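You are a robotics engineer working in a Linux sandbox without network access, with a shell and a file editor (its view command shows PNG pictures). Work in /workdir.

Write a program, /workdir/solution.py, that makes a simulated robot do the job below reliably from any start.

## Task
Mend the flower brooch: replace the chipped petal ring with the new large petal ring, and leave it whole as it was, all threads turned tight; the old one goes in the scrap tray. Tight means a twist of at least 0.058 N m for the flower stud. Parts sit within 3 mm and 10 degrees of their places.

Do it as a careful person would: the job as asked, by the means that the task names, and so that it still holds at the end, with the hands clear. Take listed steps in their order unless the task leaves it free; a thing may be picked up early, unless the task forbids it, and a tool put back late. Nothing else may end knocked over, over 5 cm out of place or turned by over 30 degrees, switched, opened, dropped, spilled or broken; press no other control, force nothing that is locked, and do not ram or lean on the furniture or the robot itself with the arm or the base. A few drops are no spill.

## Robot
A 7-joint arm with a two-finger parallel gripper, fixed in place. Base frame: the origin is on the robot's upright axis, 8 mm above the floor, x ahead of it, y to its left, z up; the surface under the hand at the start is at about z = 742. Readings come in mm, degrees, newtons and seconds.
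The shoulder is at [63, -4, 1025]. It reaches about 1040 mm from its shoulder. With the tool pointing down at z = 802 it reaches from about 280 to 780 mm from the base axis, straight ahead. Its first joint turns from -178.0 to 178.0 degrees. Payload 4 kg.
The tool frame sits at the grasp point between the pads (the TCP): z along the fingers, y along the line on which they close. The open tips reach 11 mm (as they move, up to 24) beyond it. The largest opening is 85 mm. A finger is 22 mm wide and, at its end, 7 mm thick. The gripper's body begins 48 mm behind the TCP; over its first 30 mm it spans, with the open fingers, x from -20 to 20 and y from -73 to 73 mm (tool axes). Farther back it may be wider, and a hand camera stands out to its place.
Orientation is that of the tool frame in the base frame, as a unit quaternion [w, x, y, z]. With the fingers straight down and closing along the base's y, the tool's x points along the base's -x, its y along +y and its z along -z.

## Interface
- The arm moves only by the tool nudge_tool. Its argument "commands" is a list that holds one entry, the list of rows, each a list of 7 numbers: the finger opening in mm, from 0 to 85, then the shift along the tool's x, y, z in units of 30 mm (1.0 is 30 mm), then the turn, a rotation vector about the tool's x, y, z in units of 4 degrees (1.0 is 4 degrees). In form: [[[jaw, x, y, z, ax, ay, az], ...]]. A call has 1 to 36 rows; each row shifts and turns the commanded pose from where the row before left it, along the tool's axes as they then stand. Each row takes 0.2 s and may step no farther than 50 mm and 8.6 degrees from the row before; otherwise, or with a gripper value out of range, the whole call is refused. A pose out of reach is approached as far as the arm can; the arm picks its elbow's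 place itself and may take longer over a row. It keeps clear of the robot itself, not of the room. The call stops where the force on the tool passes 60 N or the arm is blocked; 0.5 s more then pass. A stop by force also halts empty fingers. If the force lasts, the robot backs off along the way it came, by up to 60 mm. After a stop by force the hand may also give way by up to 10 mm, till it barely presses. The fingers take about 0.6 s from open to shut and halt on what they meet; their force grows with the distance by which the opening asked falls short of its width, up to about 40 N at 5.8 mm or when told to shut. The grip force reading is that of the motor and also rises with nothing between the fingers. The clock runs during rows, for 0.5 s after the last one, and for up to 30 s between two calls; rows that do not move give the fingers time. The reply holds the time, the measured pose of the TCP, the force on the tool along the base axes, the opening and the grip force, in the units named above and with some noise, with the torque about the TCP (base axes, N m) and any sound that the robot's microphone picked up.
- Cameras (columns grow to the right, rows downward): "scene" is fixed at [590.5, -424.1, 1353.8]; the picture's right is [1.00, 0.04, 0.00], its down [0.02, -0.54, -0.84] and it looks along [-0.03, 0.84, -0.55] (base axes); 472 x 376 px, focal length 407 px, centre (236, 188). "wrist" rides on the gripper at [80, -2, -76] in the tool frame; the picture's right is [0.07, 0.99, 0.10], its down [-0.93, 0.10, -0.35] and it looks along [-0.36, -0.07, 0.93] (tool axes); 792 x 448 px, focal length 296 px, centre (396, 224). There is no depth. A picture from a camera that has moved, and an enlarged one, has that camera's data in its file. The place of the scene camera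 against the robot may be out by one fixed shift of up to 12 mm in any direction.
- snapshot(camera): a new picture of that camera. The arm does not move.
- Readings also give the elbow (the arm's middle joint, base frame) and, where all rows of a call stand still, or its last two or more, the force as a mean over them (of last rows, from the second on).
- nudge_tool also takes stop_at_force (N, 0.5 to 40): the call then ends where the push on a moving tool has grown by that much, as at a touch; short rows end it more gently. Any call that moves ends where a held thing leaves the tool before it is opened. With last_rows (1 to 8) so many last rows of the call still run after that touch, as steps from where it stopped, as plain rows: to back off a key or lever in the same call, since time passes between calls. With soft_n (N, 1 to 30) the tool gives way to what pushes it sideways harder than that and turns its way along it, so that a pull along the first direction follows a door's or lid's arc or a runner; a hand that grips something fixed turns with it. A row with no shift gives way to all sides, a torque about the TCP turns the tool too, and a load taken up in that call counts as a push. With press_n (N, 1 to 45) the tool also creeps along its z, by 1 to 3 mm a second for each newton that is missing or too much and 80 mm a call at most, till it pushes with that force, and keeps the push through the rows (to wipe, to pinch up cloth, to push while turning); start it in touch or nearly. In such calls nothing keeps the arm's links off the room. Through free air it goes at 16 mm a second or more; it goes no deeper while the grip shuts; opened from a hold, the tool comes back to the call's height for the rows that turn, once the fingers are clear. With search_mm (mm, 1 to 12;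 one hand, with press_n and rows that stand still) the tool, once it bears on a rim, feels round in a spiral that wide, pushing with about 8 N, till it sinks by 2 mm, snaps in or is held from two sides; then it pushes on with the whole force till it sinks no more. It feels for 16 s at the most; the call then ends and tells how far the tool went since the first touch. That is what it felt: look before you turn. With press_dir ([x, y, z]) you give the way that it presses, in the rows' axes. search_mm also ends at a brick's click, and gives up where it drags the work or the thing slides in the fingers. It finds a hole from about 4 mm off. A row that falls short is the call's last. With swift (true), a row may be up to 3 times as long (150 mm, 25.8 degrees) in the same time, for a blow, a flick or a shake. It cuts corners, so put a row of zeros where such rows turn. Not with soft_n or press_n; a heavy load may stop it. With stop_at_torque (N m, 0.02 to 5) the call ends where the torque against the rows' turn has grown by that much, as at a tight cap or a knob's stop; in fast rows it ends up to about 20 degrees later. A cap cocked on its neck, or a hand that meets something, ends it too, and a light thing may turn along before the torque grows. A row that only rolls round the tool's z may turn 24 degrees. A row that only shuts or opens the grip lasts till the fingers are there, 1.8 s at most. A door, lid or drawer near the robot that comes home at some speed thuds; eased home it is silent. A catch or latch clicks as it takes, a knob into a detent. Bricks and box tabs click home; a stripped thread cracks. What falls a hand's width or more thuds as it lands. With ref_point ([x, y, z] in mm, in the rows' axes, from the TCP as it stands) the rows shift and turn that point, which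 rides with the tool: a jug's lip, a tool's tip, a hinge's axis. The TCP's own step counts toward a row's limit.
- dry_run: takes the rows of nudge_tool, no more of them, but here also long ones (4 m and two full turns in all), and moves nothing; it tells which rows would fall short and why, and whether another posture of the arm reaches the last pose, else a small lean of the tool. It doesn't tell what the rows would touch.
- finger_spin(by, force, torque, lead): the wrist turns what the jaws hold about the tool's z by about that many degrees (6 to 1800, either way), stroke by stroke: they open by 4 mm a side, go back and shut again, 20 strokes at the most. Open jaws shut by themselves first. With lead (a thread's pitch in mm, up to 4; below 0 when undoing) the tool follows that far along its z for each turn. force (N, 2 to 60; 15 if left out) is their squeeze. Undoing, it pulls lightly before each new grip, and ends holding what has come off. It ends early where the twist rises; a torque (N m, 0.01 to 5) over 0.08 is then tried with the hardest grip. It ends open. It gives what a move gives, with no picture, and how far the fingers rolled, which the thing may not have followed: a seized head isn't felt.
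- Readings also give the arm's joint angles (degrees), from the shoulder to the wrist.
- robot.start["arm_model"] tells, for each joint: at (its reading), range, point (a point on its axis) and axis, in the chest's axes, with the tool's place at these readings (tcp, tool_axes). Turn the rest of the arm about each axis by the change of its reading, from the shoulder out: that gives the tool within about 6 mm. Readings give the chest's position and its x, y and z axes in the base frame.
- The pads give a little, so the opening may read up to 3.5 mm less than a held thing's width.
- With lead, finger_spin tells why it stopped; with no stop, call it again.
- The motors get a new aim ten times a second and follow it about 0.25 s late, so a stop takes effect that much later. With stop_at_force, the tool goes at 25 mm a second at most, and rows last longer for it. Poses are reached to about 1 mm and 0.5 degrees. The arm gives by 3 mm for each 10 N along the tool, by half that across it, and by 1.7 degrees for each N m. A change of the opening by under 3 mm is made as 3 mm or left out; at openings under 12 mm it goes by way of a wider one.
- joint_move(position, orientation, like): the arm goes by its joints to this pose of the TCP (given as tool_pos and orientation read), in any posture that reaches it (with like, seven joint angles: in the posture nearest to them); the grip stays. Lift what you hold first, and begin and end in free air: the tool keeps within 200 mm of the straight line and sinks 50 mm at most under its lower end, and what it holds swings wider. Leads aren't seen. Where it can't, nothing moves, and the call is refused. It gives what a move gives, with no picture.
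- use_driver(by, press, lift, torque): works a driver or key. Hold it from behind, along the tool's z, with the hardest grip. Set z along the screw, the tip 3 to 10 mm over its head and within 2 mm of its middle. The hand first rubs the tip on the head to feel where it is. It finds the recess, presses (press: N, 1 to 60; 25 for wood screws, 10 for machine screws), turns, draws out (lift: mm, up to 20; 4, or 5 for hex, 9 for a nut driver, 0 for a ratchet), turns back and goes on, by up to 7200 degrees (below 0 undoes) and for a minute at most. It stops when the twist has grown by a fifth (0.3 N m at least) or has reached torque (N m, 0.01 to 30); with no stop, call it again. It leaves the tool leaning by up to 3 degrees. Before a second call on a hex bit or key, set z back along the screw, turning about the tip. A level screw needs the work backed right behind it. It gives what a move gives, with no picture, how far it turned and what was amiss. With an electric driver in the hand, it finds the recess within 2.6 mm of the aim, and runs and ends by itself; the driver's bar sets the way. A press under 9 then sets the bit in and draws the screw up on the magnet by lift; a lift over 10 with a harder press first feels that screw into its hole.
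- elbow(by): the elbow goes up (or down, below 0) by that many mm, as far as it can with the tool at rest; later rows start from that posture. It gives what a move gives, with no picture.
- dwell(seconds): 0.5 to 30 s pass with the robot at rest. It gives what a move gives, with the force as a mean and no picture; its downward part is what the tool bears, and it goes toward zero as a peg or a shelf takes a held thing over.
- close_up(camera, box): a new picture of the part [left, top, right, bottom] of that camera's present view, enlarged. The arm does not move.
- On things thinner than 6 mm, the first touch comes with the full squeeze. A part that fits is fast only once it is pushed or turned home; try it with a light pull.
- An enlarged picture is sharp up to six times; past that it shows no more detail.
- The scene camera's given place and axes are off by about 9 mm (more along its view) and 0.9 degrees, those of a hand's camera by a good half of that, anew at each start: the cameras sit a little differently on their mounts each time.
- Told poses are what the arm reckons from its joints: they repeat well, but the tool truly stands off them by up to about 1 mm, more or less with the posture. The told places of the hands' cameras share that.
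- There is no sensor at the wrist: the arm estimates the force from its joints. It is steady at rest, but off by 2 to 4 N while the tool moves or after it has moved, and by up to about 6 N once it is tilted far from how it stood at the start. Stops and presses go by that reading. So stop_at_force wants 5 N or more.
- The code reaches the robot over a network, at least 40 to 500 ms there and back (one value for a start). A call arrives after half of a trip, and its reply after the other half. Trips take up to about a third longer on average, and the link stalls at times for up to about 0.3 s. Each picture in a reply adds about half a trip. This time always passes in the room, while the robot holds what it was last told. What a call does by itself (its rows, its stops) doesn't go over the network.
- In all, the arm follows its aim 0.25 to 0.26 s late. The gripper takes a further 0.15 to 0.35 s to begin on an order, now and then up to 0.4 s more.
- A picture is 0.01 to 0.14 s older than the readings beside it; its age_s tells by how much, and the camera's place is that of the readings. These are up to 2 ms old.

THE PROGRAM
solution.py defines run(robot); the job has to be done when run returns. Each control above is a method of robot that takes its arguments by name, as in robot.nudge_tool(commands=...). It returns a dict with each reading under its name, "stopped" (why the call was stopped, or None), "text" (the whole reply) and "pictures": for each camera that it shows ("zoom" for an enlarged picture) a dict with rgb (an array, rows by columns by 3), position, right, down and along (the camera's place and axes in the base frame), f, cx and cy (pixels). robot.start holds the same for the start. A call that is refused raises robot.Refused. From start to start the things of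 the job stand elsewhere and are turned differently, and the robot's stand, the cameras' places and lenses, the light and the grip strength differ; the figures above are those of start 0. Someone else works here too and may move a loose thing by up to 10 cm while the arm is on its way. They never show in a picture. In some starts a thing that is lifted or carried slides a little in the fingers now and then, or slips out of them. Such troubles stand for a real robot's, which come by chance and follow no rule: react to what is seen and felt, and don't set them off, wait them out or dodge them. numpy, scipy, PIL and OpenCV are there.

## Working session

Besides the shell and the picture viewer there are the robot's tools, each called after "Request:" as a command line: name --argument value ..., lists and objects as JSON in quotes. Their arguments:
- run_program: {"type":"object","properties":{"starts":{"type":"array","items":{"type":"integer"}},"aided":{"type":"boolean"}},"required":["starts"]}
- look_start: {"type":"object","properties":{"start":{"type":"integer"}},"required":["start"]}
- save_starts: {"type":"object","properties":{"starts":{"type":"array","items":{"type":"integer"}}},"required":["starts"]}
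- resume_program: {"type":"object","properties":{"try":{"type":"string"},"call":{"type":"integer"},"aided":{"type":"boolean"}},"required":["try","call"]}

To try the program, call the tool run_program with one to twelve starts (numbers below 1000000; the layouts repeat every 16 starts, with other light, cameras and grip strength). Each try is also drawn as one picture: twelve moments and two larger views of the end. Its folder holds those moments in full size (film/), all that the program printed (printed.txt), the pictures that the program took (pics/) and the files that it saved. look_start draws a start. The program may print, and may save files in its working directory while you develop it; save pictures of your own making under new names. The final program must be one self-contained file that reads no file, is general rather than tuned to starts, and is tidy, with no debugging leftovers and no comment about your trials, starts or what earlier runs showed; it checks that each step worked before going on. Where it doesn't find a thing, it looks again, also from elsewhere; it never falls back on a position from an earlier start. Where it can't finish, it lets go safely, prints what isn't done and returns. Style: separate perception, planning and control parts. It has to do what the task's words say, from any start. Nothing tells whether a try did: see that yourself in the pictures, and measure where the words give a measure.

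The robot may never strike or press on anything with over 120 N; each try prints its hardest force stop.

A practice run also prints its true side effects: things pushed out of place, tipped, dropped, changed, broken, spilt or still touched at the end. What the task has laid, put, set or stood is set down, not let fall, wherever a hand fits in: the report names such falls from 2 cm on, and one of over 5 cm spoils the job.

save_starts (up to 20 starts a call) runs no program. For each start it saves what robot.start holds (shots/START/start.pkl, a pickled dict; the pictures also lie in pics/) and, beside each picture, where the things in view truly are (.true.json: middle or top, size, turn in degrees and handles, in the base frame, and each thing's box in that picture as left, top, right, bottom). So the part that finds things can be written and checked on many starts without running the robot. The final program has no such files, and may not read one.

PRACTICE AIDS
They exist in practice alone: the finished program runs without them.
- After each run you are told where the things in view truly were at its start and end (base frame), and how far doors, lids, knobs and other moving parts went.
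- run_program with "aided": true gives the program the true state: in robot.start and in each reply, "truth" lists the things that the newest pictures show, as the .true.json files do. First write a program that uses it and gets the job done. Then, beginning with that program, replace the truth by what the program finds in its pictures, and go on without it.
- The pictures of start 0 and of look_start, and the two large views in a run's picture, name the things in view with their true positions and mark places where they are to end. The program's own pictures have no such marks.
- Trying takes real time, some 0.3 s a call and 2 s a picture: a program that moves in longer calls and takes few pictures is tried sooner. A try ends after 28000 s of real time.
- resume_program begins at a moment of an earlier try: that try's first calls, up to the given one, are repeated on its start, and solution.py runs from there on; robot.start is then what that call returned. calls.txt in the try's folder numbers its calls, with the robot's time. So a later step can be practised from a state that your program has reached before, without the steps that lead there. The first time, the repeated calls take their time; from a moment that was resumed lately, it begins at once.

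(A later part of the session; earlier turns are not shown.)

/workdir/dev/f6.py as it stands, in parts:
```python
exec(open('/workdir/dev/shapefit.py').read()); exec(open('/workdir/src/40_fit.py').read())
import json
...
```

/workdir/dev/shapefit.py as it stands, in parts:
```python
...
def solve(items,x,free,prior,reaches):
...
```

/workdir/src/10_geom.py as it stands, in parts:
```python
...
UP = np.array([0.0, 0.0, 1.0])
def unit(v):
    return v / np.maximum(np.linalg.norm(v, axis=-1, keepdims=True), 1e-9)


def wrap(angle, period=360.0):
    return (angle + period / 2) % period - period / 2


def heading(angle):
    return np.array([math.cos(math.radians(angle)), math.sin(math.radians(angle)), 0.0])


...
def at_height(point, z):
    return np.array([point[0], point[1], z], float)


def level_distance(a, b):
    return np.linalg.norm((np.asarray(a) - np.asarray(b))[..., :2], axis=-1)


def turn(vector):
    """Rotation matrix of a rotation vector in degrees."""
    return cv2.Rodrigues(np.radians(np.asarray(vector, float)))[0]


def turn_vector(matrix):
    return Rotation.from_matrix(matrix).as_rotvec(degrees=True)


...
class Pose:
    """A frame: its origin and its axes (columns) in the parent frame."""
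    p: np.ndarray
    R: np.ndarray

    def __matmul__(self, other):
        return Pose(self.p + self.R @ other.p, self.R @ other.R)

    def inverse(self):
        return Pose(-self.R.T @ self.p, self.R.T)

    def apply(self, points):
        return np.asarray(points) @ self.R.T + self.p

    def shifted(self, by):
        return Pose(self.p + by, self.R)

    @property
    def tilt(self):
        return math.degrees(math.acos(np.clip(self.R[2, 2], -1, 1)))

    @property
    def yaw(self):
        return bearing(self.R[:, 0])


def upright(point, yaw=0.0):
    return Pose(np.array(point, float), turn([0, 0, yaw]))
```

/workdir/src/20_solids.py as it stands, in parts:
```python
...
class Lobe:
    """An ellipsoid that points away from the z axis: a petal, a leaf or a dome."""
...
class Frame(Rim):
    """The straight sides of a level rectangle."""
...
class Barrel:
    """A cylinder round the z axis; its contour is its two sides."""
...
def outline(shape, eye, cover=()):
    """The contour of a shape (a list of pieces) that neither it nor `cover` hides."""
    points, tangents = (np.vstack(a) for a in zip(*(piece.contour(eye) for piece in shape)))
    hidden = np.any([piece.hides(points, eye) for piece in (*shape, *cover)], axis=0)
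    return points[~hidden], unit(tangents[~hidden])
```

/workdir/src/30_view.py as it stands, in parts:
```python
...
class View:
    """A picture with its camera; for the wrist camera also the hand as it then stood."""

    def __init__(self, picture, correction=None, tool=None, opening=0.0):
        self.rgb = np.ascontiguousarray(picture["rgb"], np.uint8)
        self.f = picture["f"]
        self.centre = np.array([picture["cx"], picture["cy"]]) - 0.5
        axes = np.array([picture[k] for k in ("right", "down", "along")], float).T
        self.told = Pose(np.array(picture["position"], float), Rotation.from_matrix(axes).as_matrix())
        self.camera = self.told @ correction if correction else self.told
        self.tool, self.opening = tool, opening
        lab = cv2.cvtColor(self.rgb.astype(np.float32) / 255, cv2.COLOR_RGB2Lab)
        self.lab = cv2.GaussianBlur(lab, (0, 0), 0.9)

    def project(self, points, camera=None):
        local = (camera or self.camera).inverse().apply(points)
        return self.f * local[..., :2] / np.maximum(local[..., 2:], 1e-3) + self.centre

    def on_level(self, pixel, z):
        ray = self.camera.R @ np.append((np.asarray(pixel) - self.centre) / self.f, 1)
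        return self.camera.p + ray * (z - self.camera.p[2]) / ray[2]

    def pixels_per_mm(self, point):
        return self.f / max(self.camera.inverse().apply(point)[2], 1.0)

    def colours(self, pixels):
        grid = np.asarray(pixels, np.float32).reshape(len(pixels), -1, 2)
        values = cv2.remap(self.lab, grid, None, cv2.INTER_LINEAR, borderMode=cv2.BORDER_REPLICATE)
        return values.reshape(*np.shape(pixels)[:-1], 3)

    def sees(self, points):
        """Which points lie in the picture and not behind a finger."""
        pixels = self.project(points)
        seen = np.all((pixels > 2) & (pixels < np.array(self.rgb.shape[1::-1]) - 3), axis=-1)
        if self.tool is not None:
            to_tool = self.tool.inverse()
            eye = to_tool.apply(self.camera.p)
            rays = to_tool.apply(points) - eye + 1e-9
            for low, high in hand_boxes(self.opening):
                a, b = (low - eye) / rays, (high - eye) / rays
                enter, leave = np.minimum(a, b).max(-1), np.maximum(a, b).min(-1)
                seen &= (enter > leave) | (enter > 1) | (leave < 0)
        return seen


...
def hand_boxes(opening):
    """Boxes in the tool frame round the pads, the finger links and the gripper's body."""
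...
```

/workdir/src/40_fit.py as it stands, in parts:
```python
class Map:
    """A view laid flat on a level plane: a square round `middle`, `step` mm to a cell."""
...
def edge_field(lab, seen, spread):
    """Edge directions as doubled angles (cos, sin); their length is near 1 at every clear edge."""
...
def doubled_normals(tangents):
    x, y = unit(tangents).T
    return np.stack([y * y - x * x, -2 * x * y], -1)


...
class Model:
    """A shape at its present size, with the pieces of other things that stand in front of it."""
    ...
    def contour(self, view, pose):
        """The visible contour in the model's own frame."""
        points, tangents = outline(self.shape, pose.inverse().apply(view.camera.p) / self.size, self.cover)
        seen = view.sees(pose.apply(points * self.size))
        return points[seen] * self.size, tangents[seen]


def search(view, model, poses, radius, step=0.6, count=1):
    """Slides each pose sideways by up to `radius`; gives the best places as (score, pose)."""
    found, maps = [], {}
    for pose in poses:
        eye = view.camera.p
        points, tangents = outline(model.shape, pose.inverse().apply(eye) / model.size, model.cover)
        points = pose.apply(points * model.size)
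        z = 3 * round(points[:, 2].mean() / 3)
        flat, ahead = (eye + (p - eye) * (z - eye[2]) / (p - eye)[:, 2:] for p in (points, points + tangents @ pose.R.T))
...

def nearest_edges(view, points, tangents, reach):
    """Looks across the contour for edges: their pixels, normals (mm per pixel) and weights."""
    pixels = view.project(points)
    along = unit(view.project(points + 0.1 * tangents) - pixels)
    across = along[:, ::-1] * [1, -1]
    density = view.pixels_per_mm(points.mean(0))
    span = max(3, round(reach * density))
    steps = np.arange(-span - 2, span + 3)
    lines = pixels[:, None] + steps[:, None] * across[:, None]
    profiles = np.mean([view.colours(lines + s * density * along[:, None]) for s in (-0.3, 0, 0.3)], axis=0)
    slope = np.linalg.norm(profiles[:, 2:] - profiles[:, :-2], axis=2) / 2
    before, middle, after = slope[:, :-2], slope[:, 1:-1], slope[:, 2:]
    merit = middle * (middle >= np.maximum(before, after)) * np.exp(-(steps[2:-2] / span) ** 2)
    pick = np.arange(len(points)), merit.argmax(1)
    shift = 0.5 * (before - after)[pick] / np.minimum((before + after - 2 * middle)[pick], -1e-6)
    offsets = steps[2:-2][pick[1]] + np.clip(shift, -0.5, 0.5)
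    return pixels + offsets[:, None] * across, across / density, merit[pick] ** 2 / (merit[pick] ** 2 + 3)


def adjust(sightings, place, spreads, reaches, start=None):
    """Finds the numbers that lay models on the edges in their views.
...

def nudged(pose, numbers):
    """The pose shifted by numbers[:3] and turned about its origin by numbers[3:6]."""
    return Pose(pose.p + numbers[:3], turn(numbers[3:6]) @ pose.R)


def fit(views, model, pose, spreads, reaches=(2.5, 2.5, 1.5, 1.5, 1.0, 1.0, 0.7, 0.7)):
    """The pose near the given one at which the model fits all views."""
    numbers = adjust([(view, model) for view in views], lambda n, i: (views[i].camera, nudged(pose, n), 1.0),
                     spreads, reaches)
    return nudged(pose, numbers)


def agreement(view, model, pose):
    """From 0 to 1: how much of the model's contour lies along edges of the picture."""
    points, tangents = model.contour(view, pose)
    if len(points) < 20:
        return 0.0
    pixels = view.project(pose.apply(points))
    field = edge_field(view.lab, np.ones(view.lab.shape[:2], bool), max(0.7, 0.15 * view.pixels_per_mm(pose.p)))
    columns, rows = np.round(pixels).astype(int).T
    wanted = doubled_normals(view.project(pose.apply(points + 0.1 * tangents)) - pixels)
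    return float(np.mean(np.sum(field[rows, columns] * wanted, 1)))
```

View /workdir/pics/m.png

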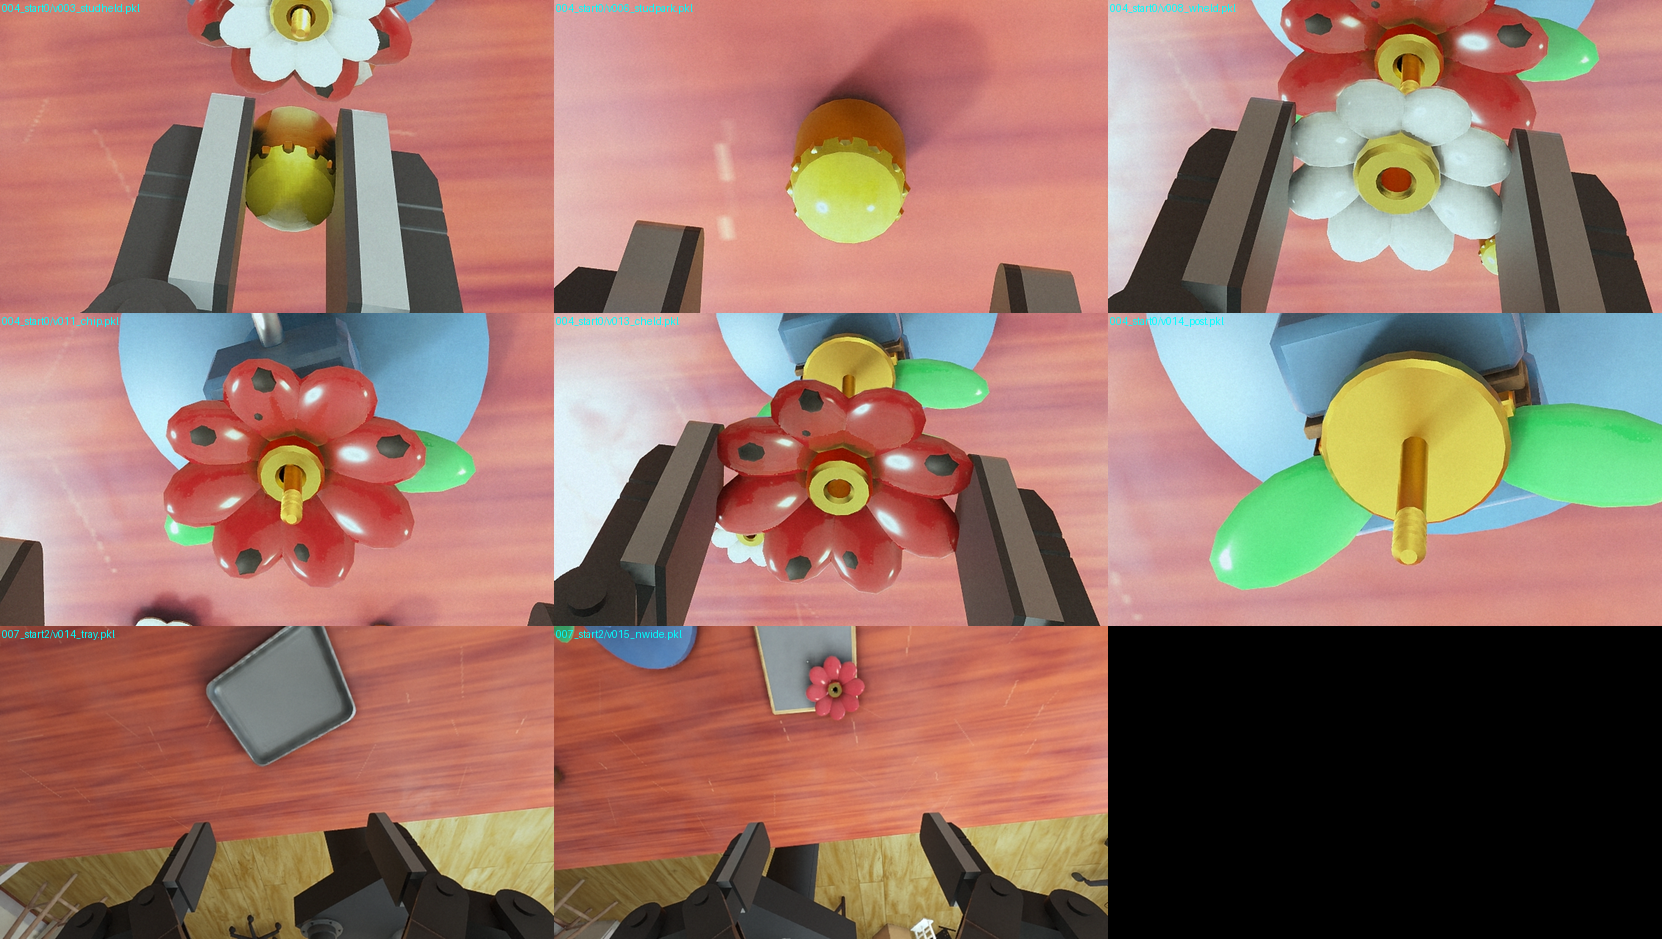

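```bash
cd /workdir && mkdir -p old && cp -r src old/src_v0 && 
cat > src/00_head.py <<'E'
"""Mend the flower brooch: swap its chipped petal ring for the new one.

Lengths are in mm, angles in degrees, and places in the base frame unless said otherwise.
"""
import math
from dataclasses import dataclass, field
from typing import Callable

import cv2
import numpy as np
from scipy.optimize import least_squares
from scipy.spatial.transform import Rotation


class Setback(Exception):
    """A step did not work."""


E
python3 - <<'E'
import re
p='/workdir/src/10_geom.py'; s=open(p).read()
s=s.replace('''    @property
    def tilt(self):''','''    def nudged(self, numbers):
        """Shifted by numbers[:3] and turned about its origin by numbers[3:6]."""
        return Pose(self.p + numbers[:3], turn(numbers[3:6]) @ self.R)

    def rolled(self, angle):
        return Pose(self.p, self.R @ turn(angle * UP))

    def swung(self, vector, pivot):
        return Pose(pivot + turn(vector) @ (self.p - pivot), turn(vector) @ self.R)

    def gap_to(self, other):
        """The shift and the turn that lead to another pose."""
        return other.p - self.p, turn_vector(other.R @ self.R.T)

    def near(self, other, distance, angle):
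        shift, twist = self.gap_to(other)
        return np.linalg.norm(shift) < distance and np.linalg.norm(twist) < angle

    @property
    def tilt(self):''')
open(p,'w').write(s)

p='/workdir/src/30_view.py'; s=open(p).read()
s=s.replace('tool=None, opening=0.0):','tool=None, blinds=()):').replace('self.tool, self.opening = tool, opening','self.tool, self.blinds = tool, blinds').replace('in hand_boxes(self.opening):','in self.blinds:')
s=s.replace('"""A picture with its camera; for the wrist camera also the hand as it then stood."""','"""A picture with its camera; `blinds` are boxes in the frame `tool` that block its sight."""')
s=s.replace('"""Which points lie in the picture and not behind a finger."""','"""Which points lie in the picture and not behind the hand."""')
open(p,'w').write(s)

p='/workdir/src/40_fit.py'; s=open(p).read()
a=s.index('def search('); b=s.index('def nearest_edges')
s=s[:a]+'''def peaks(scores, count, spacing):
    """The highest values of an array that lie `spacing` cells apart, with their cells."""
    scores = scores.astype(np.float32)
    for _ in range(count):
        row, column = np.unravel_index(scores.argmax(), scores.shape)
        yield float(scores[row, column]), (row, column)
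        cv2.circle(scores, (int(column), int(row)), int(spacing), float(scores.min()), -1)


def search(view, model, poses, radius, step=0.6, count=1):
    """Slides poses that lie over one another sideways by up to `radius`; gives the best (score, pose)."""
    found, maps, eye = [], {}, view.camera.p
    for pose in poses:
        points, tangents = outline(model.shape, pose.inverse().apply(eye) / model.size, model.cover)
        points = pose.apply(points * model.size)
        z = 3 * round(points[:, 2].mean() / 3)
        flat, ahead = (eye + (p - eye) * (z - eye[2]) / (p - eye)[:, 2:]
                       for p in (points, points + tangents @ pose.R.T))
        cells = np.round((flat - pose.p)[:, :2] / step).astype(int)
        half = np.abs(cells).max()
        if z not in maps:
            plane = Map(view, at_height(pose.p, z), radius + half * step, step)
            maps[z] = plane, edge_field(plane.lab, plane.seen, 1.0), level_distance(plane.points, pose.p) < radius
        plane, edges, allowed = maps[z]
        kernel = np.zeros((2 * half + 1, 2 * half + 1, 2), np.float32)
        np.add.at(kernel, (cells[:, 1] + half, cells[:, 0] + half), doubled_normals((ahead - flat)[:, :2]))
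        scores = sum(cv2.filter2D(edges[..., k], -1, kernel[..., k], borderType=cv2.BORDER_CONSTANT) for k in (0, 1))
        found += [(score, Pose(at_height(plane.points[cell], pose.p[2]), pose.R))
                  for score, cell in peaks(scores * allowed / len(cells), count, 15 / step)]
    best = []
    for score, pose in sorted(found, key=lambda hit: -hit[0]):
        if len(best) < count and all(level_distance(pose.p, other.p) > 15 for _, other in best):
            best.append((score, pose))
    return best


'''+s[b:]
a=s.index('def nudged('); b=s.index('def fit(')
s=s[:a]+s[b:]
s=s.replace('nudged(pose, n)','pose.nudged(n)').replace('nudged(pose, numbers)','pose.nudged(numbers)')
s=s.replace('field = edge_field(view.lab','edges = edge_field(view.lab').replace('field[rows, columns]','edges[rows, columns]')
open(p,'w').write(s)
E
cat > src/50_things.py <<'E'
# --------------------------------------------------------------------------- perception: the things

def chroma(lab):
    return np.hypot(lab[..., 1], lab[..., 2])


def hue(lab):
    return np.degrees(np.arctan2(lab[..., 2], lab[..., 1]))


def tinted(middle, spread, strength):
    """A test for colours of about this hue."""
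    return lambda lab: (np.abs(wrap(hue(lab) - middle)) < spread) & (chroma(lab) > strength)


def is_pale(lab):
    return (chroma(lab) < 25) & (lab[..., 0] > 25)


is_red, is_gold, is_green, is_blue = tinted(18, 32, 22), tinted(80, 35, 25), tinted(145, 30, 20), tinted(255, 45, 7)


def wreath(radius, height, count):
    return np.array([radius * heading(a) + height * UP for a in np.arange(count) * 360 / count])


@dataclass(eq=False)
class Part:
    """A part of the brooch at its usual size, with its origin in its middle."""
    name: str
    shape: list
    radius: float
    height: float
    width: float        # between the pads
    seat: float         # how high over the desk its middle sits in the brooch
    colour: Callable
    skin: np.ndarray    # points that show this colour


PETAL = 45.0
PETALS = np.arange(0, 360, PETAL)
LARGE_SHAPE = [*(Lobe(a, 15.93, 0.9, 18.8, [11.45, 8.19, 1.2]) for a in PETALS),
               Rim(5.95, 3.75, 24), Rim(2.35, 2.8, 12), Barrel(6.75, -5.3, 2.8)]
SMALL_SHAPE = [*(Lobe(a, 11.8, 1.2, 18.1, [6.8, 5.6, 1.6]) for a in PETALS),
               Rim(6.69, 2.85, 24), Rim(2.41, 3.0, 12), Barrel(7.2, -3.8, 2.4)]
STUD_SHAPE = [Barrel(7.23, -6.2, 3.35, 12), Rim(7.23, -6.2), Rim(7.23, 3.35), Rim(6.57, 5.95)]

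OLD_RING = Part("chipped petal ring", LARGE_SHAPE, 27.0, 10.6, 50.5, 69.1, is_red, wreath(14, 0.5, 24))
NEW_RING = Part("new petal ring", LARGE_SHAPE, 27.0, 10.6, 50.5, 69.1, is_red, wreath(14, 0.5, 24))
SMALL_RING = Part("small petal ring", SMALL_SHAPE, 18.3, 7.6, 34.2, 76.6, is_pale, wreath(12.5, 2, 24))
STUD = Part("flower stud", STUD_SHAPE, 7.2, 16.3, 14.1, 88.55, is_gold, wreath(4, 0, 24))
PARTS = (OLD_RING, NEW_RING, SMALL_RING, STUD)

POST_TOP = 87.1
LEAVES = (-25, -155)
VISE_SHAPE = [Rim(50.05, 11.8, 96), *(Lobe(a, 23.1, 59.3, 0, [15.2, 7.6, 1.0], 40) for a in LEAVES),
              Rim(12.5, 62.75), Barrel(12.5, 60, 62.75), Barrel(20, 12, 52)]
BLOSSOM_COVER = (Barrel(26, 69, 74),)
STUD_COVER = (Barrel(8, -3, 20),)
TRAY_SIZE, TRAY_FLOOR = (115, 95.5, 21), 4.0
HOLDER_SIZE, HOLDER_PIN = (86, 86, 11), 16.0
ROUGH_DESK = 742.0


@dataclass
class Bench:
    """What is known of the things on the desk."""
    size: float
    vise: Pose
    tray: Pose = None
    holder: Pose = None
    places: dict = field(default_factory=dict)

    @property
    def desk(self):
        return self.vise.p[2]

    def model(self, part):
        return Model(part.shape, self.size)

    def seat(self, part):
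        return self.vise.shifted(part.seat * self.size * UP)

    def on_post(self, part):
        place = self.places.get(part)
        return bool(place and level_distance(place.p, self.vise.p) < 4 and place.p[2] > self.desk + 55)

    def in_tray(self, part):
        place = self.places.get(part)
        inside = np.array(TRAY_SIZE) * [0.5, 0.5, 1] - [part.radius, part.radius, 5]
        return bool(place and self.tray and np.all(np.abs(self.tray.inverse().apply(place.p)) < inside))


E
cat > src/60_find.py <<'E'
# --------------------------------------------------------------------------- perception: finding things

def share(view, points, colour):
    """The share of these points that the view shows in this colour."""
    return float(np.mean(colour(view.colours(view.project(points))) & view.sees(points)))


def blue_discs(view, desk):
    """Places on the desk that look like the foot of the vise."""
    plane = Map(view, view.on_level(view.centre, desk + 12), 600, 4)
    radii = np.hypot(*np.mgrid[-80:81:4, -80:81:4])
    inside, outside = (radii > 28) & (radii < 48), (radii > 60) & (radii < 80)
    blue = (is_blue(plane.lab) & plane.seen).astype(np.float32)
    scores = cv2.filter2D(blue, -1, inside / inside.sum() - outside / outside.sum())
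    return [at_height(plane.points[cell], desk) for score, cell in peaks(scores, 6, 20) if score > 0.35]


def find_blossom(view, near):
    """The small ring under its stud, near this point."""
    poses = [upright(near + dz * UP, yaw) for dz in (-12, -6, 0, 6, 12, 18) for yaw in np.arange(0, PETAL, 5)]
    score, pose = search(view, Model(SMALL_SHAPE, 1.0, STUD_COVER), poses, 35)[0]
    return pose if score > 0.45 and share(view, pose.apply(SMALL_RING.skin), is_pale) > 0.5 else None


def camera_correction(numbers):
    return upright([0, 0, 0]).nudged(numbers)


CAMERA_SPREADS = np.array([5, 5, 5, 0.5, 0.5, 0.5])


def calibrate_roughly(views, blossoms):
    """How the wrist camera sits off its told place (six numbers), and where the blossom is."""
    pixels = [view.project(blossom.p) for view, blossom in zip(views, blossoms)]

    def misfit(numbers):
        correction, point = camera_correction(numbers), numbers[6:]
        errors = [view.project(point, view.told @ correction) - pixel for view, pixel in zip(views, pixels)]
        weights = [[1 / (0.4 * view.pixels_per_mm(blossoms[0].p))] for view in views]
        return np.r_[np.ravel(np.multiply(errors, weights)), numbers[:6] / CAMERA_SPREADS,
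                     (point[2] - ROUGH_DESK - SMALL_RING.seat) / 15]

    return np.split(least_squares(misfit, np.r_[np.zeros(6), blossoms[-1].p]).x, [6])


def calibrate(views, blossoms):
    """From views of the whole brooch: the wrist camera's correction and the bench."""
    camera, middle = calibrate_roughly(views, blossoms)
    blossom, model = upright(middle, blossoms[-1].yaw), Model(SMALL_SHAPE, 1.0, STUD_COVER)

    def place(numbers, i):
        pose = blossom.shifted(numbers[6:9]).rolled(numbers[9])
        return views[i].told @ camera_correction(numbers), pose, 1 + numbers[10] / 100

    numbers = adjust([(view, model) for view in views], place, [*CAMERA_SPREADS, 3, 3, 3, 5, 3],
                     (2, 1.5, 1, 1, 0.7, 0.7, 0.5), np.r_[camera, np.zeros(5)])
    _, blossom, model.size = place(numbers, 0)
    if min(agreement(view, model, blossom) for view in views) < 0.45:
        raise Setback("the views of the brooch disagree")
    vise = blossom.shifted(-SMALL_RING.seat * model.size * UP)
    vise = max((vise.rolled(a) for a in PETALS), key=lambda pose: sum(leafiness(v, pose) for v in views))
    bench = Bench(model.size, vise)
    bench.places = {part: bench.seat(part) for part in (OLD_RING, SMALL_RING, STUD)}
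    return camera_correction(numbers), bench


def leafiness(view, vise):
    tips = [radius * heading(leaf + a) + 60 * UP for leaf in LEAVES for a in (-7, 0, 7) for radius in (29, 33)]
    return share(view, vise.apply(tips), is_green)


def find_vise(view, bench, radius):
    """The vise, within `radius` of where it was."""
    _, pose = search(view, Model(VISE_SHAPE[:1], bench.size), [bench.vise], radius, 1.0)[0]
    turns = sorted(np.arange(-180, 180, 4), key=abs)
    pose = max((pose.rolled(a) for a in turns), key=lambda turned: round(2 * leafiness(view, turned), 1))
    covered = bench.on_post(OLD_RING) or bench.on_post(NEW_RING)
    model = Model(VISE_SHAPE, bench.size, BLOSSOM_COVER if covered else ())
    pose = fit([view], model, pose, [3, 3, 0.01, 0.01, 0.01, 8])
    blue = share(view, pose.apply(wreath(42, 12, 24)), is_blue)
    return pose if agreement(view, model, pose) > 0.5 and blue > 0.25 else None


def find_box(view, bench, sides, near, radius):
    """A grey, rectangular thing on the desk: the tray or the holder."""
    model = Model([Frame(*sides)], bench.size)
    poses = [upright(at_height(near, bench.desk), yaw) for yaw in np.arange(0, 90 if sides[0] == sides[1] else 180, 3)]
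    for score, pose in search(view, model, poses, radius, 2.0, 3):
        if score > 0.55 and share(view, pose.apply(wreath(0.35 * sides[1], 11, 24)), is_pale) > 0.5:
            return fit([view], model, pose, [2, 2, 0.01, 0.01, 0.01, 2], (3, 3, 2))
    return None


def attitudes(part, tilts):
    """Orientations of a part that is tipped by these angles in any direction."""
    yaws = [0] if part is STUD else np.arange(0, PETAL, 5)
    return [turn(tilt * heading(way)) @ turn(yaw * UP) for tilt in tilts for yaw in yaws
            for way in np.linspace(0, 360, 1 + round(23 * math.sin(math.radians(tilt))), endpoint=False)]


def looks_like(view, part, pose):
    return share(view, pose.apply(part.skin), part.colour) > 0.6


def spot_part(view, bench, part, near, radius):
    """Rough poses at which a loose part may be, the likeliest first."""
    rest = bench.desk + part.height / 2
    levels = {round(rest), round(rest + HOLDER_SIZE[2])}
    poses = [Pose(at_height(near, z), R) for z in levels for R in attitudes(part, (0, 90) if part is STUD else (0,))]
    hits = search(view, bench.model(part), poses, radius, 0.6 if radius < 80 else 1.0, 6)
    if level_distance(near, bench.vise.p) < radius:
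        poses = [Pose(bench.seat(part).p + dz * UP, R) for dz in (0, 6) for R in attitudes(part, (0,))]
        hits += search(view, bench.model(part), poses, 30)
    others = [place.p for other, place in bench.places.items()
              if other is not part and not (bench.on_post(other) and other.seat < part.seat)]

    def taken(pose):
        gaps = np.linalg.norm(view.project(np.reshape(others, (-1, 3))) - view.project(pose.p), axis=1)
        return np.any(gaps < 12 * view.pixels_per_mm(pose.p))

    return [pose for score, pose in sorted(hits, key=lambda hit: -hit[0])
            if score > 0.42 and looks_like(view, part, pose) and not taken(pose)]


def meeting_point(views, points):
    """Where the lines of sight through these points meet, or the nearest place to the points."""
    normal, pull = 0, 0
    for view, point in zip(views, points):
        ray = unit(point - view.camera.p)
        across = np.eye(3) - 0.995 * np.outer(ray, ray)
        normal, pull = normal + across, pull + across @ point
    return np.linalg.solve(normal, pull)


def measure_part(views, bench, part, guess):
    """The pose of a part that lies near the guess; of a ring's like turns, the one nearest to it."""
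    model, best_score, best = bench.model(part), 0.0, None
    like_guess = [guess.R @ R for R in attitudes(part, (0,))]
    for turns in (like_guess, *(attitudes(part, tilts) for tilts in ((0, 14), (180,), (28,), (90,), (45, 155)))):
        poses = [Pose(guess.p + dz * UP, R) for dz in (-5, 0, 5) for R in turns]
        hits = [search(view, model, poses, 14)[0][1] for view in views]
        pose = fit(views, model, Pose(meeting_point(views, [hit.p for hit in hits]), hits[-1].R), [3, 3, 3, 6, 6, 6])
        score = min(agreement(view, model, pose) * looks_like(view, part, pose) for view in views)
        if score > best_score + 0.03:
            best_score, best = score, pose
        if best_score > 0.7:
            break
    if best_score < 0.5:
        return None
    roll = (guess.inverse() @ best).yaw
    return best.rolled(-roll if part is STUD else wrap(roll, PETAL) - roll)


def free_desk(view, bench):
    """Points of the desk round the vise, and how far each is from anything that is not bare desk."""
    plane = Map(view, bench.vise.p, 280, 2)
    distance = level_distance(plane.points, bench.vise.p)
    wood = np.median(plane.lab[plane.seen & (distance > 60) & (distance < 140)], axis=0)
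    gx, gy = (cv2.Sobel(plane.lab, cv2.CV_32F, *order, scale=1 / 8) for order in ((1, 0), (0, 1)))
    plain = np.sum(gx * gx + gy * gy, -1) < 4 ** 2
    odd = ~(tinted(hue(wood), 16, 0.45 * chroma(wood))(plane.lab) & plain & plane.seen)
    odd = cv2.morphologyEx(odd.astype(np.uint8), cv2.MORPH_OPEN, np.ones((2, 2), np.uint8))
    room = cv2.distanceTransform(1 - odd, cv2.DIST_L2, 5) * plane.step
    return plane.points.reshape(-1, 3), room.ravel()


E
cat > dev/lib.py <<'E'
import sys,glob,pickle,json,time
from PIL import Image
exec(''.join(open(f).read() for f in sorted(glob.glob('/workdir/src/*.py'))))
np.set_printoptions(precision=2,suppress=True,linewidth=200)
def load(f,corr=None):
    d=pickle.load(open(f,'rb')); v=View(d['pic'],corr,Pose(d['p'],d['R']),hand_boxes(d['w'])); v.truth=d['truth']; v.name=f; return v
def overlay(v,items,size=400,margin=1.4):
    uv=np.vstack([v.project(p.apply(m.contour(v,p)[0])) for m,p in items]); c=(uv.max(0)+uv.min(0))/2; k=size/margin/np.ptp(uv,axis=0).max()
    A=np.array([[k,0,size/2-k*c[0]],[0,k,size/2-k*c[1]]]); im=cv2.warpAffine(v.rgb,A,(size,size),flags=cv2.INTER_CUBIC)
    for u in uv: cv2.circle(im,tuple(np.round((A@[*u,1])*16).astype(int)),20,(0,255,255),-1,cv2.LINE_AA,4)
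    return im
def sheet(ims,nc,name='/workdir/pics/m.png'):
    ims=list(ims)
    while len(ims)%nc: ims.append(ims[0]*0)
    cv2.imwrite(name,np.vstack([np.hstack(ims[i:i+nc]) for i in range(0,len(ims),nc)])[...,::-1])
E
cat > dev/t1.py <<'E'
exec(open('/workdir/dev/lib.py').read())
for i in range(16):
    s=pickle.load(open(f'/workdir/shots/{i}/start.pkl','rb'))
    T={t['name']:t for t in json.load(open(f'/workdir/shots/{i}/pics/000_scene.true.json'))['things']}
    c=T['brooch vise']['centre']
    print(i,[[(int(level_distance(p,c)),int(np.hypot(*p[:2]))) for p in blue_discs(View(s['pictures'][k]),742)] for k in ('scene','wrist')])
for st in (0,2,4,5,7,9,10):
    fs=sorted(glob.glob(f'/workdir/runs/007_start{st}/v*cal.pkl')+glob.glob(f'/workdir/runs/007_start{st}/v*_far.pkl'))
    sv=glob.glob(f'/workdir/runs/007_start{st}/v001*')[0]
    near=blue_discs(load(sv),742)[0]+76.6*UP
    views,bl,corr=[],[],None; t0=time.time()
    for f in fs:
        v=load(f,corr); b=find_blossom(v,near)
        if b is None: print('miss',f); continue
        views.append(v); bl.append(b); n,near=calibrate_roughly(views,bl); corr=camera_correction(n)
    try: corr,bench=calibrate(views,bl)
    except Setback as e: print(st,e); continue
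    T=v.truth; tv=T['brooch vise']
    print(st,corr.p,turn_vector(corr.R),'size',round(bench.size,3),tv['size'][0],bench.vise.p,round(bench.vise.yaw,1),tv['centre'],tv['foot_top_z'][0],tv['yaw'],round(time.time()-t0,1))
    print('   agr',[round(agreement(v,Model(SMALL_SHAPE,bench.size,STUD_COVER),bench.seat(SMALL_RING)),2) for v in views])
    for v in views[:2]+views[-2:]:
        p=find_vise(v,bench,30); print('   vise',p and (p.p-bench.vise.p,round(p.yaw-bench.vise.yaw,1)),end='')
    v=load(sv,corr); t0=time.time()
    bench.tray=find_box(v,bench,TRAY_SIZE,bench.vise.p,400); print('\n   tray',bench.tray and (bench.tray.p,round(bench.tray.yaw)),T['brooch scrap'])
    ps=spot_part(v,bench,NEW_RING,bench.vise.p,400); print('   ring',[p.p for p in ps],T['large petal ring']['centre'],round(time.time()-t0,1))
    vs=[load(f,corr) for f in sorted(glob.glob(f'/workdir/runs/007_start{st}/v*_new.pkl'))]
    if vs and ps:
        t0=time.time(); p=measure_part(vs,bench,NEW_RING,ps[0]); t=vs[-1].truth['large petal ring']
        print('   meas',p.p,round(wrap(p.yaw-t['yaw'],45),1),round(p.tilt,1),t['tilt'],[round(agreement(v,bench.model(NEW_RING),p),2) for v in vs],round(time.time()-t0,1))
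        q=measure_part(vs[1:],bench,NEW_RING,ps[0]); print('   single',q.gap_to(p))
    for vv in (views[-2:],views[-1:],views[2:3]):
        t0=time.time(); p=measure_part(vv,bench,STUD,bench.seat(STUD)); print('   stud',p and (p.p-bench.seat(STUD).p,round(p.tilt,1),[round(agreement(v,bench.model(STUD),p),2) for v in vv]),round(time.time()-t0,1),end='')
    print(T['flower stud']['yaw']-tv['yaw'])
E
python3 dev/t1.py
```

```text
0 [[(950, 1538), (4, 653), (317, 960), (405, 1054), (589, 1230)], [(3, 650)]]
1 [[(622, 1155), (36, 537), (411, 971), (596, 1147), (306, 871)], [(12, 577)]]
2 [[(20, 662), (733, 1338), (223, 905), (260, 927)], [(11, 690), (499, 1147), (323, 983)]]
3 [[(713, 1291), (804, 1345), (11, 577), (299, 878), (414, 977)], [(4, 582), (572, 1147), (420, 993), (366, 942)]]
4 [[(13, 685), (313, 986), (375, 1037)], [(5, 673), (419, 1058)]]
5 [[(11, 640), (951, 1571), (426, 1058), (503, 1126)], [(3, 629)]]
6 [[(827, 1480), (30, 672), (396, 1074), (454, 1125)], [(7, 684)]]
7 [[(18, 618), (297, 923), (742, 1273), (446, 1018)], [(5, 634), (482, 1073)]]
8 [[(15, 546), (409, 942), (485, 1018)], [(422, 957), (6, 531), (484, 1006)]]
9 [[(10, 693), (686, 1363), (372, 1015), (303, 981)], [(4, 680), (318, 987)]]
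10 [[(33, 656), (309, 951), (362, 1002)], [(432, 1073), (366, 982), (11, 637)]]
11 [[(826, 1390), (844, 1442), (16, 608), (372, 974), (428, 1033)], [(7, 614), (411, 1013)]]
12 [[(740, 1212), (8, 517), (400, 925), (364, 880)], [(5, 529), (396, 920), (456, 976)]]
13 [[(8, 704), (757, 1415), (294, 990), (822, 1467), (362, 1043)], [(6, 703), (310, 1006)]]
14 [[(8, 683), (284, 969)], [(3, 687), (463, 1112), (366, 1015)]]
15 [[(13, 701), (833, 1512), (794, 1389), (303, 1008)], [(4, 709), (332, 1040), (624, 1253)]]
0 [-1.05 -1.48 -0.3 ] [ 0.1  -0.46 -0.12] size 0.982 98.0 [583.37 285.55 741.82] -34.1 [583.0, 286.0, 785.0] 742.0 -34.0 3.7
   agr [0.95, 0.92, 0.91, 0.9, 0.93, 0.93, 0.74, 0.94, 0.86]
   vise (array([-0.08,  0.1 , -0.  ]), 0.0)   vise (array([ 0.09, -0.13, -0.  ]), 0.0)   vise (array([0.04, 0.07, 0.  ]), 0.0)   vise None
   tray (array([388.79, 402.89, 741.81]), 121) {'name': 'brooch scrap', 'top': [389.0, 403.0, 746.0], 'size': [102.0, 84.0], 'yaw': -59.0}
   ring [array([735.37, 158.55, 747.  ])] [731.0, 163.0, 758.0] 3.3
   meas [730.89 162.6  758.32] -0.4 0.6 0 [0.78, 0.84] 0.4
   single (array([-0.33, -0.4 ,  0.65]), array([-0.15,  0.32, -0.03]))
   stud (array([-0.26,  0.06,  0.74]), 1.0, [0.7, 0.7]) 1.3   stud (array([-1.1 , -0.45,  1.49]), 6.6, [0.66]) 0.7   stud (array([-1.  , -0.24,  2.11]), 3.9, [0.69]) 0.6-145.0
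2 [-1.69 -1.99  3.35] [-0.35 -0.02  0.03] size 0.97 97.0 [504.36 460.02 754.55] -15.4 [505.0, 460.0, 797.0] 754.0 -15.0 3.3
   agr [0.95, 0.95, 0.92, 0.87, 0.94, 0.88, 0.91, 0.95, 0.92]
   vise (array([ 0.02,  0.03, -0.  ]), 0.0)   vise (array([-0.06, -0.13,  0.  ]), -0.0)   vise (array([ 0.01, -0.01, -0.  ]), 0.0)   vise (array([ 0.13,  0.01, -0.  ]), -0.0)
   tray (array([235.61, 539.29, 754.56]), 162) {'name': 'brooch scrap', 'top': [235.0, 539.0, 758.0], 'size': [103.0, 84.0], 'yaw': -18.0}
   ring [array([561.36, 294.02, 771.  ])] [562.0, 294.0, 770.0] 3.1
   stud (array([0.12, 0.04, 0.24]), 0.6, [0.75, 0.71]) 0.1   stud (array([1.1 , 1.06, 2.61]), 1.6, [0.71]) 0.1   stud (array([-0.83, -0.16,  1.64]), 1.2, [0.74]) 0.1152.0
4 [ 4.15 -3.46  6.34] [-0.08  0.35  0.22] size 1.0 100.0 [511.66 436.77 751.09] -90.8 [511.0, 437.0, 795.0] 752.0 -91.0 3.6
   agr [0.96, 0.94, 0.93, 0.84, 0.92, 0.93, 0.89, 0.96, 0.92]
   vise (array([ 0.02, -0.04, -0.  ]), -0.0)   vise (array([-0.03,  0.07,  0.  ]), 0.0)   vise (array([-0.01, -0.  , -0.  ]), 0.0)   vise None
   tray (array([331.33, 501.77, 751.09]), 125) {'name': 'brooch scrap', 'top': [331.0, 502.0, 755.0], 'size': [105.0, 86.0], 'yaw': -55.0}
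   ring [array([647.66, 243.77, 767.  ])] [647.0, 244.0, 768.0] 3.2
   meas [647.67 243.84 767.84] -0.3 6.4 6 [0.93, 0.88] 0.4
   single (array([0.01, 0.07, 0.1 ]), array([ 0.03, -0.07,  0.02]))
   stud (array([ 0.09, -0.25,  0.47]), 7.6, [0.78, 0.57]) 1.2   stud (array([0.17, 0.05, 0.48]), 0.3, [0.63]) 0.6   stud (array([-1.47, -0.36,  1.97]), 6.5, [0.68]) 0.60.0
5 [-2.1   6.41 -1.46] [-0.08  0.12 -0.55] size 0.993 99.0 [535.57 333.99 753.53] -7.1 [536.0, 334.0, 797.0] 754.0 -7.0 3.6
   agr [0.95, 0.94, 0.94, 0.91, 0.92, 0.91, 0.9, 0.96, 0.94]
   vise (array([ 0.01, -0.02, -0.  ]), 0.0)   vise (array([-0.09, -0.13,  0.  ]), 0.0)   vise (array([-0.02, -0.05, -0.  ]), 0.0)   vise (array([-0.06, -0.13, -0.  ]), 0.0)
   tray None {'name': 'brooch scrap', 'top': [497.0, 531.0, 757.0], 'size': [107.0, 88.0], 'yaw': -55.0}
   ring [array([720.57, 127.99, 770.  ])] [721.0, 127.0, 769.0] 3.2
   meas [721.17 127.21 769.88] 0.0 0.2 0 [0.92, 0.88] 0.4
   single (array([0.16, 0.22, 0.38]), array([ 0.17, -0.3 ,  0.01]))
   stud (array([ 0.11, -0.04,  0.18]), 0.6, [0.74, 0.7]) 1.2   stud (array([1.27, 0.83, 2.86]), 1.3, [0.65]) 0.6   stud (array([-1.17, -0.07,  1.93]), 5.0, [0.71]) 0.10.0
7 [ 1.66 -4.3  -0.81] [0.04 0.25 0.08] size 1.035 103.0 [455.27 443.5  747.14] -78.4 [456.0, 444.0, 792.0] 747.0 -78.0 3.6
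   agr [0.95, 0.95, 0.93, 0.9, 0.92, 0.92, 0.92, 0.96, 0.92]
   vise (array([-0.15,  0.03, -0.  ]), 0.0)   vise (array([-0.15,  0.12,  0.  ]), 0.1)   vise (array([-0.23,  0.01, -0.  ]), -0.0)   vise (array([-0.41, -0.08,  0.  ]), 0.1)
   tray (array([261.12, 520.51, 747.14]), 132) {'name': 'brooch scrap', 'top': [265.0, 520.0, 751.0], 'size': [103.0, 84.0], 'yaw': -48.0}
   ring [array([543.27, 280.5 , 763.  ])] [544.0, 281.0, 764.0] 3.3
   meas [543.52 280.66 764.49] 0.5 0.3 0 [0.87, 0.83] 0.4
   single (array([-0.01,  0.25,  0.22]), array([ 0.25, -0.08, -0.04]))
   stud (array([0.24, 0.18, 1.15]), 2.1, [0.73, 0.72]) 0.1   stud (array([0.43, 0.41, 1.52]), 0.9, [0.69]) 0.7   stud (array([-0.35,  0.03,  0.37]), 1.9, [0.74]) 0.10.0
9 [2.71 1.17 6.12] [0.2  0.53 0.19] size 0.975 97.0 [487.87 478.56 745.09] -30.8 [488.0, 478.0, 787.0] 744.0 -31.0 3.6
   agr [0.96, 0.94, 0.92, 0.89, 0.93, 0.94, 0.77, 0.93, 0.85]
   vise (array([ 0.06,  0.36, -0.  ]), -0.0)   vise (array([ 0.12,  0.11, -0.  ]), 0.0)   vise (array([-0.12,  0.01,  0.  ]), -0.1)   vise (array([0.08, 0.17, 0.  ]), -0.0)
   tray (array([345.73, 569.95, 745.1 ]), 147) {'name': 'brooch scrap', 'top': [343.0, 570.0, 748.0], 'size': [109.0, 90.0], 'yaw': -33.0}
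   ring [array([588.87, 222.56, 761.  ])] [594.0, 212.0, 750.0] 3.1
   meas [593.66 212.38 751.58] -0.5 0.2 0 [0.75, 0.79] 0.4
   single (array([-0.09, -0.39,  0.44]), array([-0.03,  0.24,  0.05]))
   stud (array([-0.21,  0.01,  0.2 ]), 0.4, [0.75, 0.71]) 0.2   stud (array([-1.93, -1.24,  1.9 ]), 14.6, [0.66]) 0.2   stud (array([-0.51, -0.14,  0.83]), 0.9, [0.77]) 0.10.0
10 [ 5.53  2.46 -1.47] [ 0.17  0.44 -0.07] size 0.994 100.0 [557.19 323.69 753.51] -4.4 [557.0, 324.0, 797.0] 754.0 -4.0 3.6
   agr [0.96, 0.95, 0.95, 0.94, 0.92, 0.93, 0.91, 0.96, 0.95]
   vise (array([0.09, 0.03, 0.  ]), -0.0)   vise (array([-0.03,  0.04, -0.  ]), -0.1)   vise (array([ 0.05,  0.08, -0.  ]), -0.1)   vise None
   tray (array([390.06, 395.9 , 753.5 ]), 99) {'name': 'brooch scrap', 'top': [387.0, 395.0, 757.0], 'size': [103.0, 85.0], 'yaw': -82.0}
   ring [array([649.19, 152.69, 770.  ])] [649.0, 152.0, 769.0] 3.3
   meas [649.82 152.2  770.07] 0.4 1.0 0 [0.94, 0.9] 0.4
   single (array([0.61, 0.19, 0.94]), array([ 0.36, -0.73, -0.  ]))
   stud (array([ 0.06, -0.02,  0.37]), 1.0, [0.8, 0.71]) 0.2   stud (array([0.59, 0.36, 1.55]), 0.8, [0.71]) 0.1   stud (array([-1.49,  0.21,  2.87]), 5.7, [0.72]) 0.1-160.0
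```

```bash
cd /workdir && cat > dev/t2.py <<'E'
exec(open('/workdir/dev/lib.py').read())
D={}
for st in (0,2,4,5,7,9,10):
    fs=sorted(glob.glob(f'/workdir/runs/007_start{st}/v*cal.pkl')+glob.glob(f'/workdir/runs/007_start{st}/v*_far.pkl'))
    sv=glob.glob(f'/workdir/runs/007_start{st}/v001*')[0]
    near=blue_discs(load(sv),742)[0]+76.6*UP
    views,bl,corr=[],[],None; t0=time.time()
    for f in fs:
        v=load(f,corr); b=find_blossom(v,near)
        views.append(v); bl.append(b); n,near=calibrate_roughly(views,bl); corr=camera_correction(n)
    corr,bench=calibrate(views,bl)
    D[st]=(fs,(corr.p,corr.R),bench.size,(bench.vise.p,bench.vise.R))
pickle.dump(D,open('/workdir/dev/cal.pkl','wb'))
E
python3 dev/t2.py; cat > dev/t3.py <<'E'
exec(open('/workdir/dev/lib.py').read())
D=pickle.load(open('/workdir/dev/cal.pkl','rb')); ims=[]
for st,k in ((5,-1),(4,2),(9,-1),(10,2),(10,-2)):
    fs,c,size,vi=D[st]; b=Bench(size,Pose(*vi)); v=load(fs[k],Pose(*c)); ims.append(overlay(v,[(b.model(STUD),b.seat(STUD))],480))
fs,c,size,vi=D[0]; b=Bench(size,Pose(*vi))
for n in (3,5,6):
    v=load(glob.glob(f'/workdir/runs/004_start0/v00{n}*')[0],Pose(*c)); g=upright(v.truth['flower stud']['centre']); p=measure_part([v],b,STUD,g); print(p.p-g.p,p.tilt); ims.append(overlay(v,[(b.model(STUD),p)],480))
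sheet(ims,4)
E
python3 dev/t3.py
```

```text
[-1.83 -0.83 -0.02] 175.5330868280656
[1.9  0.77 0.64] 173.43346068159565
[ 0.51 -0.3   0.36] 0.15244093741442863
```

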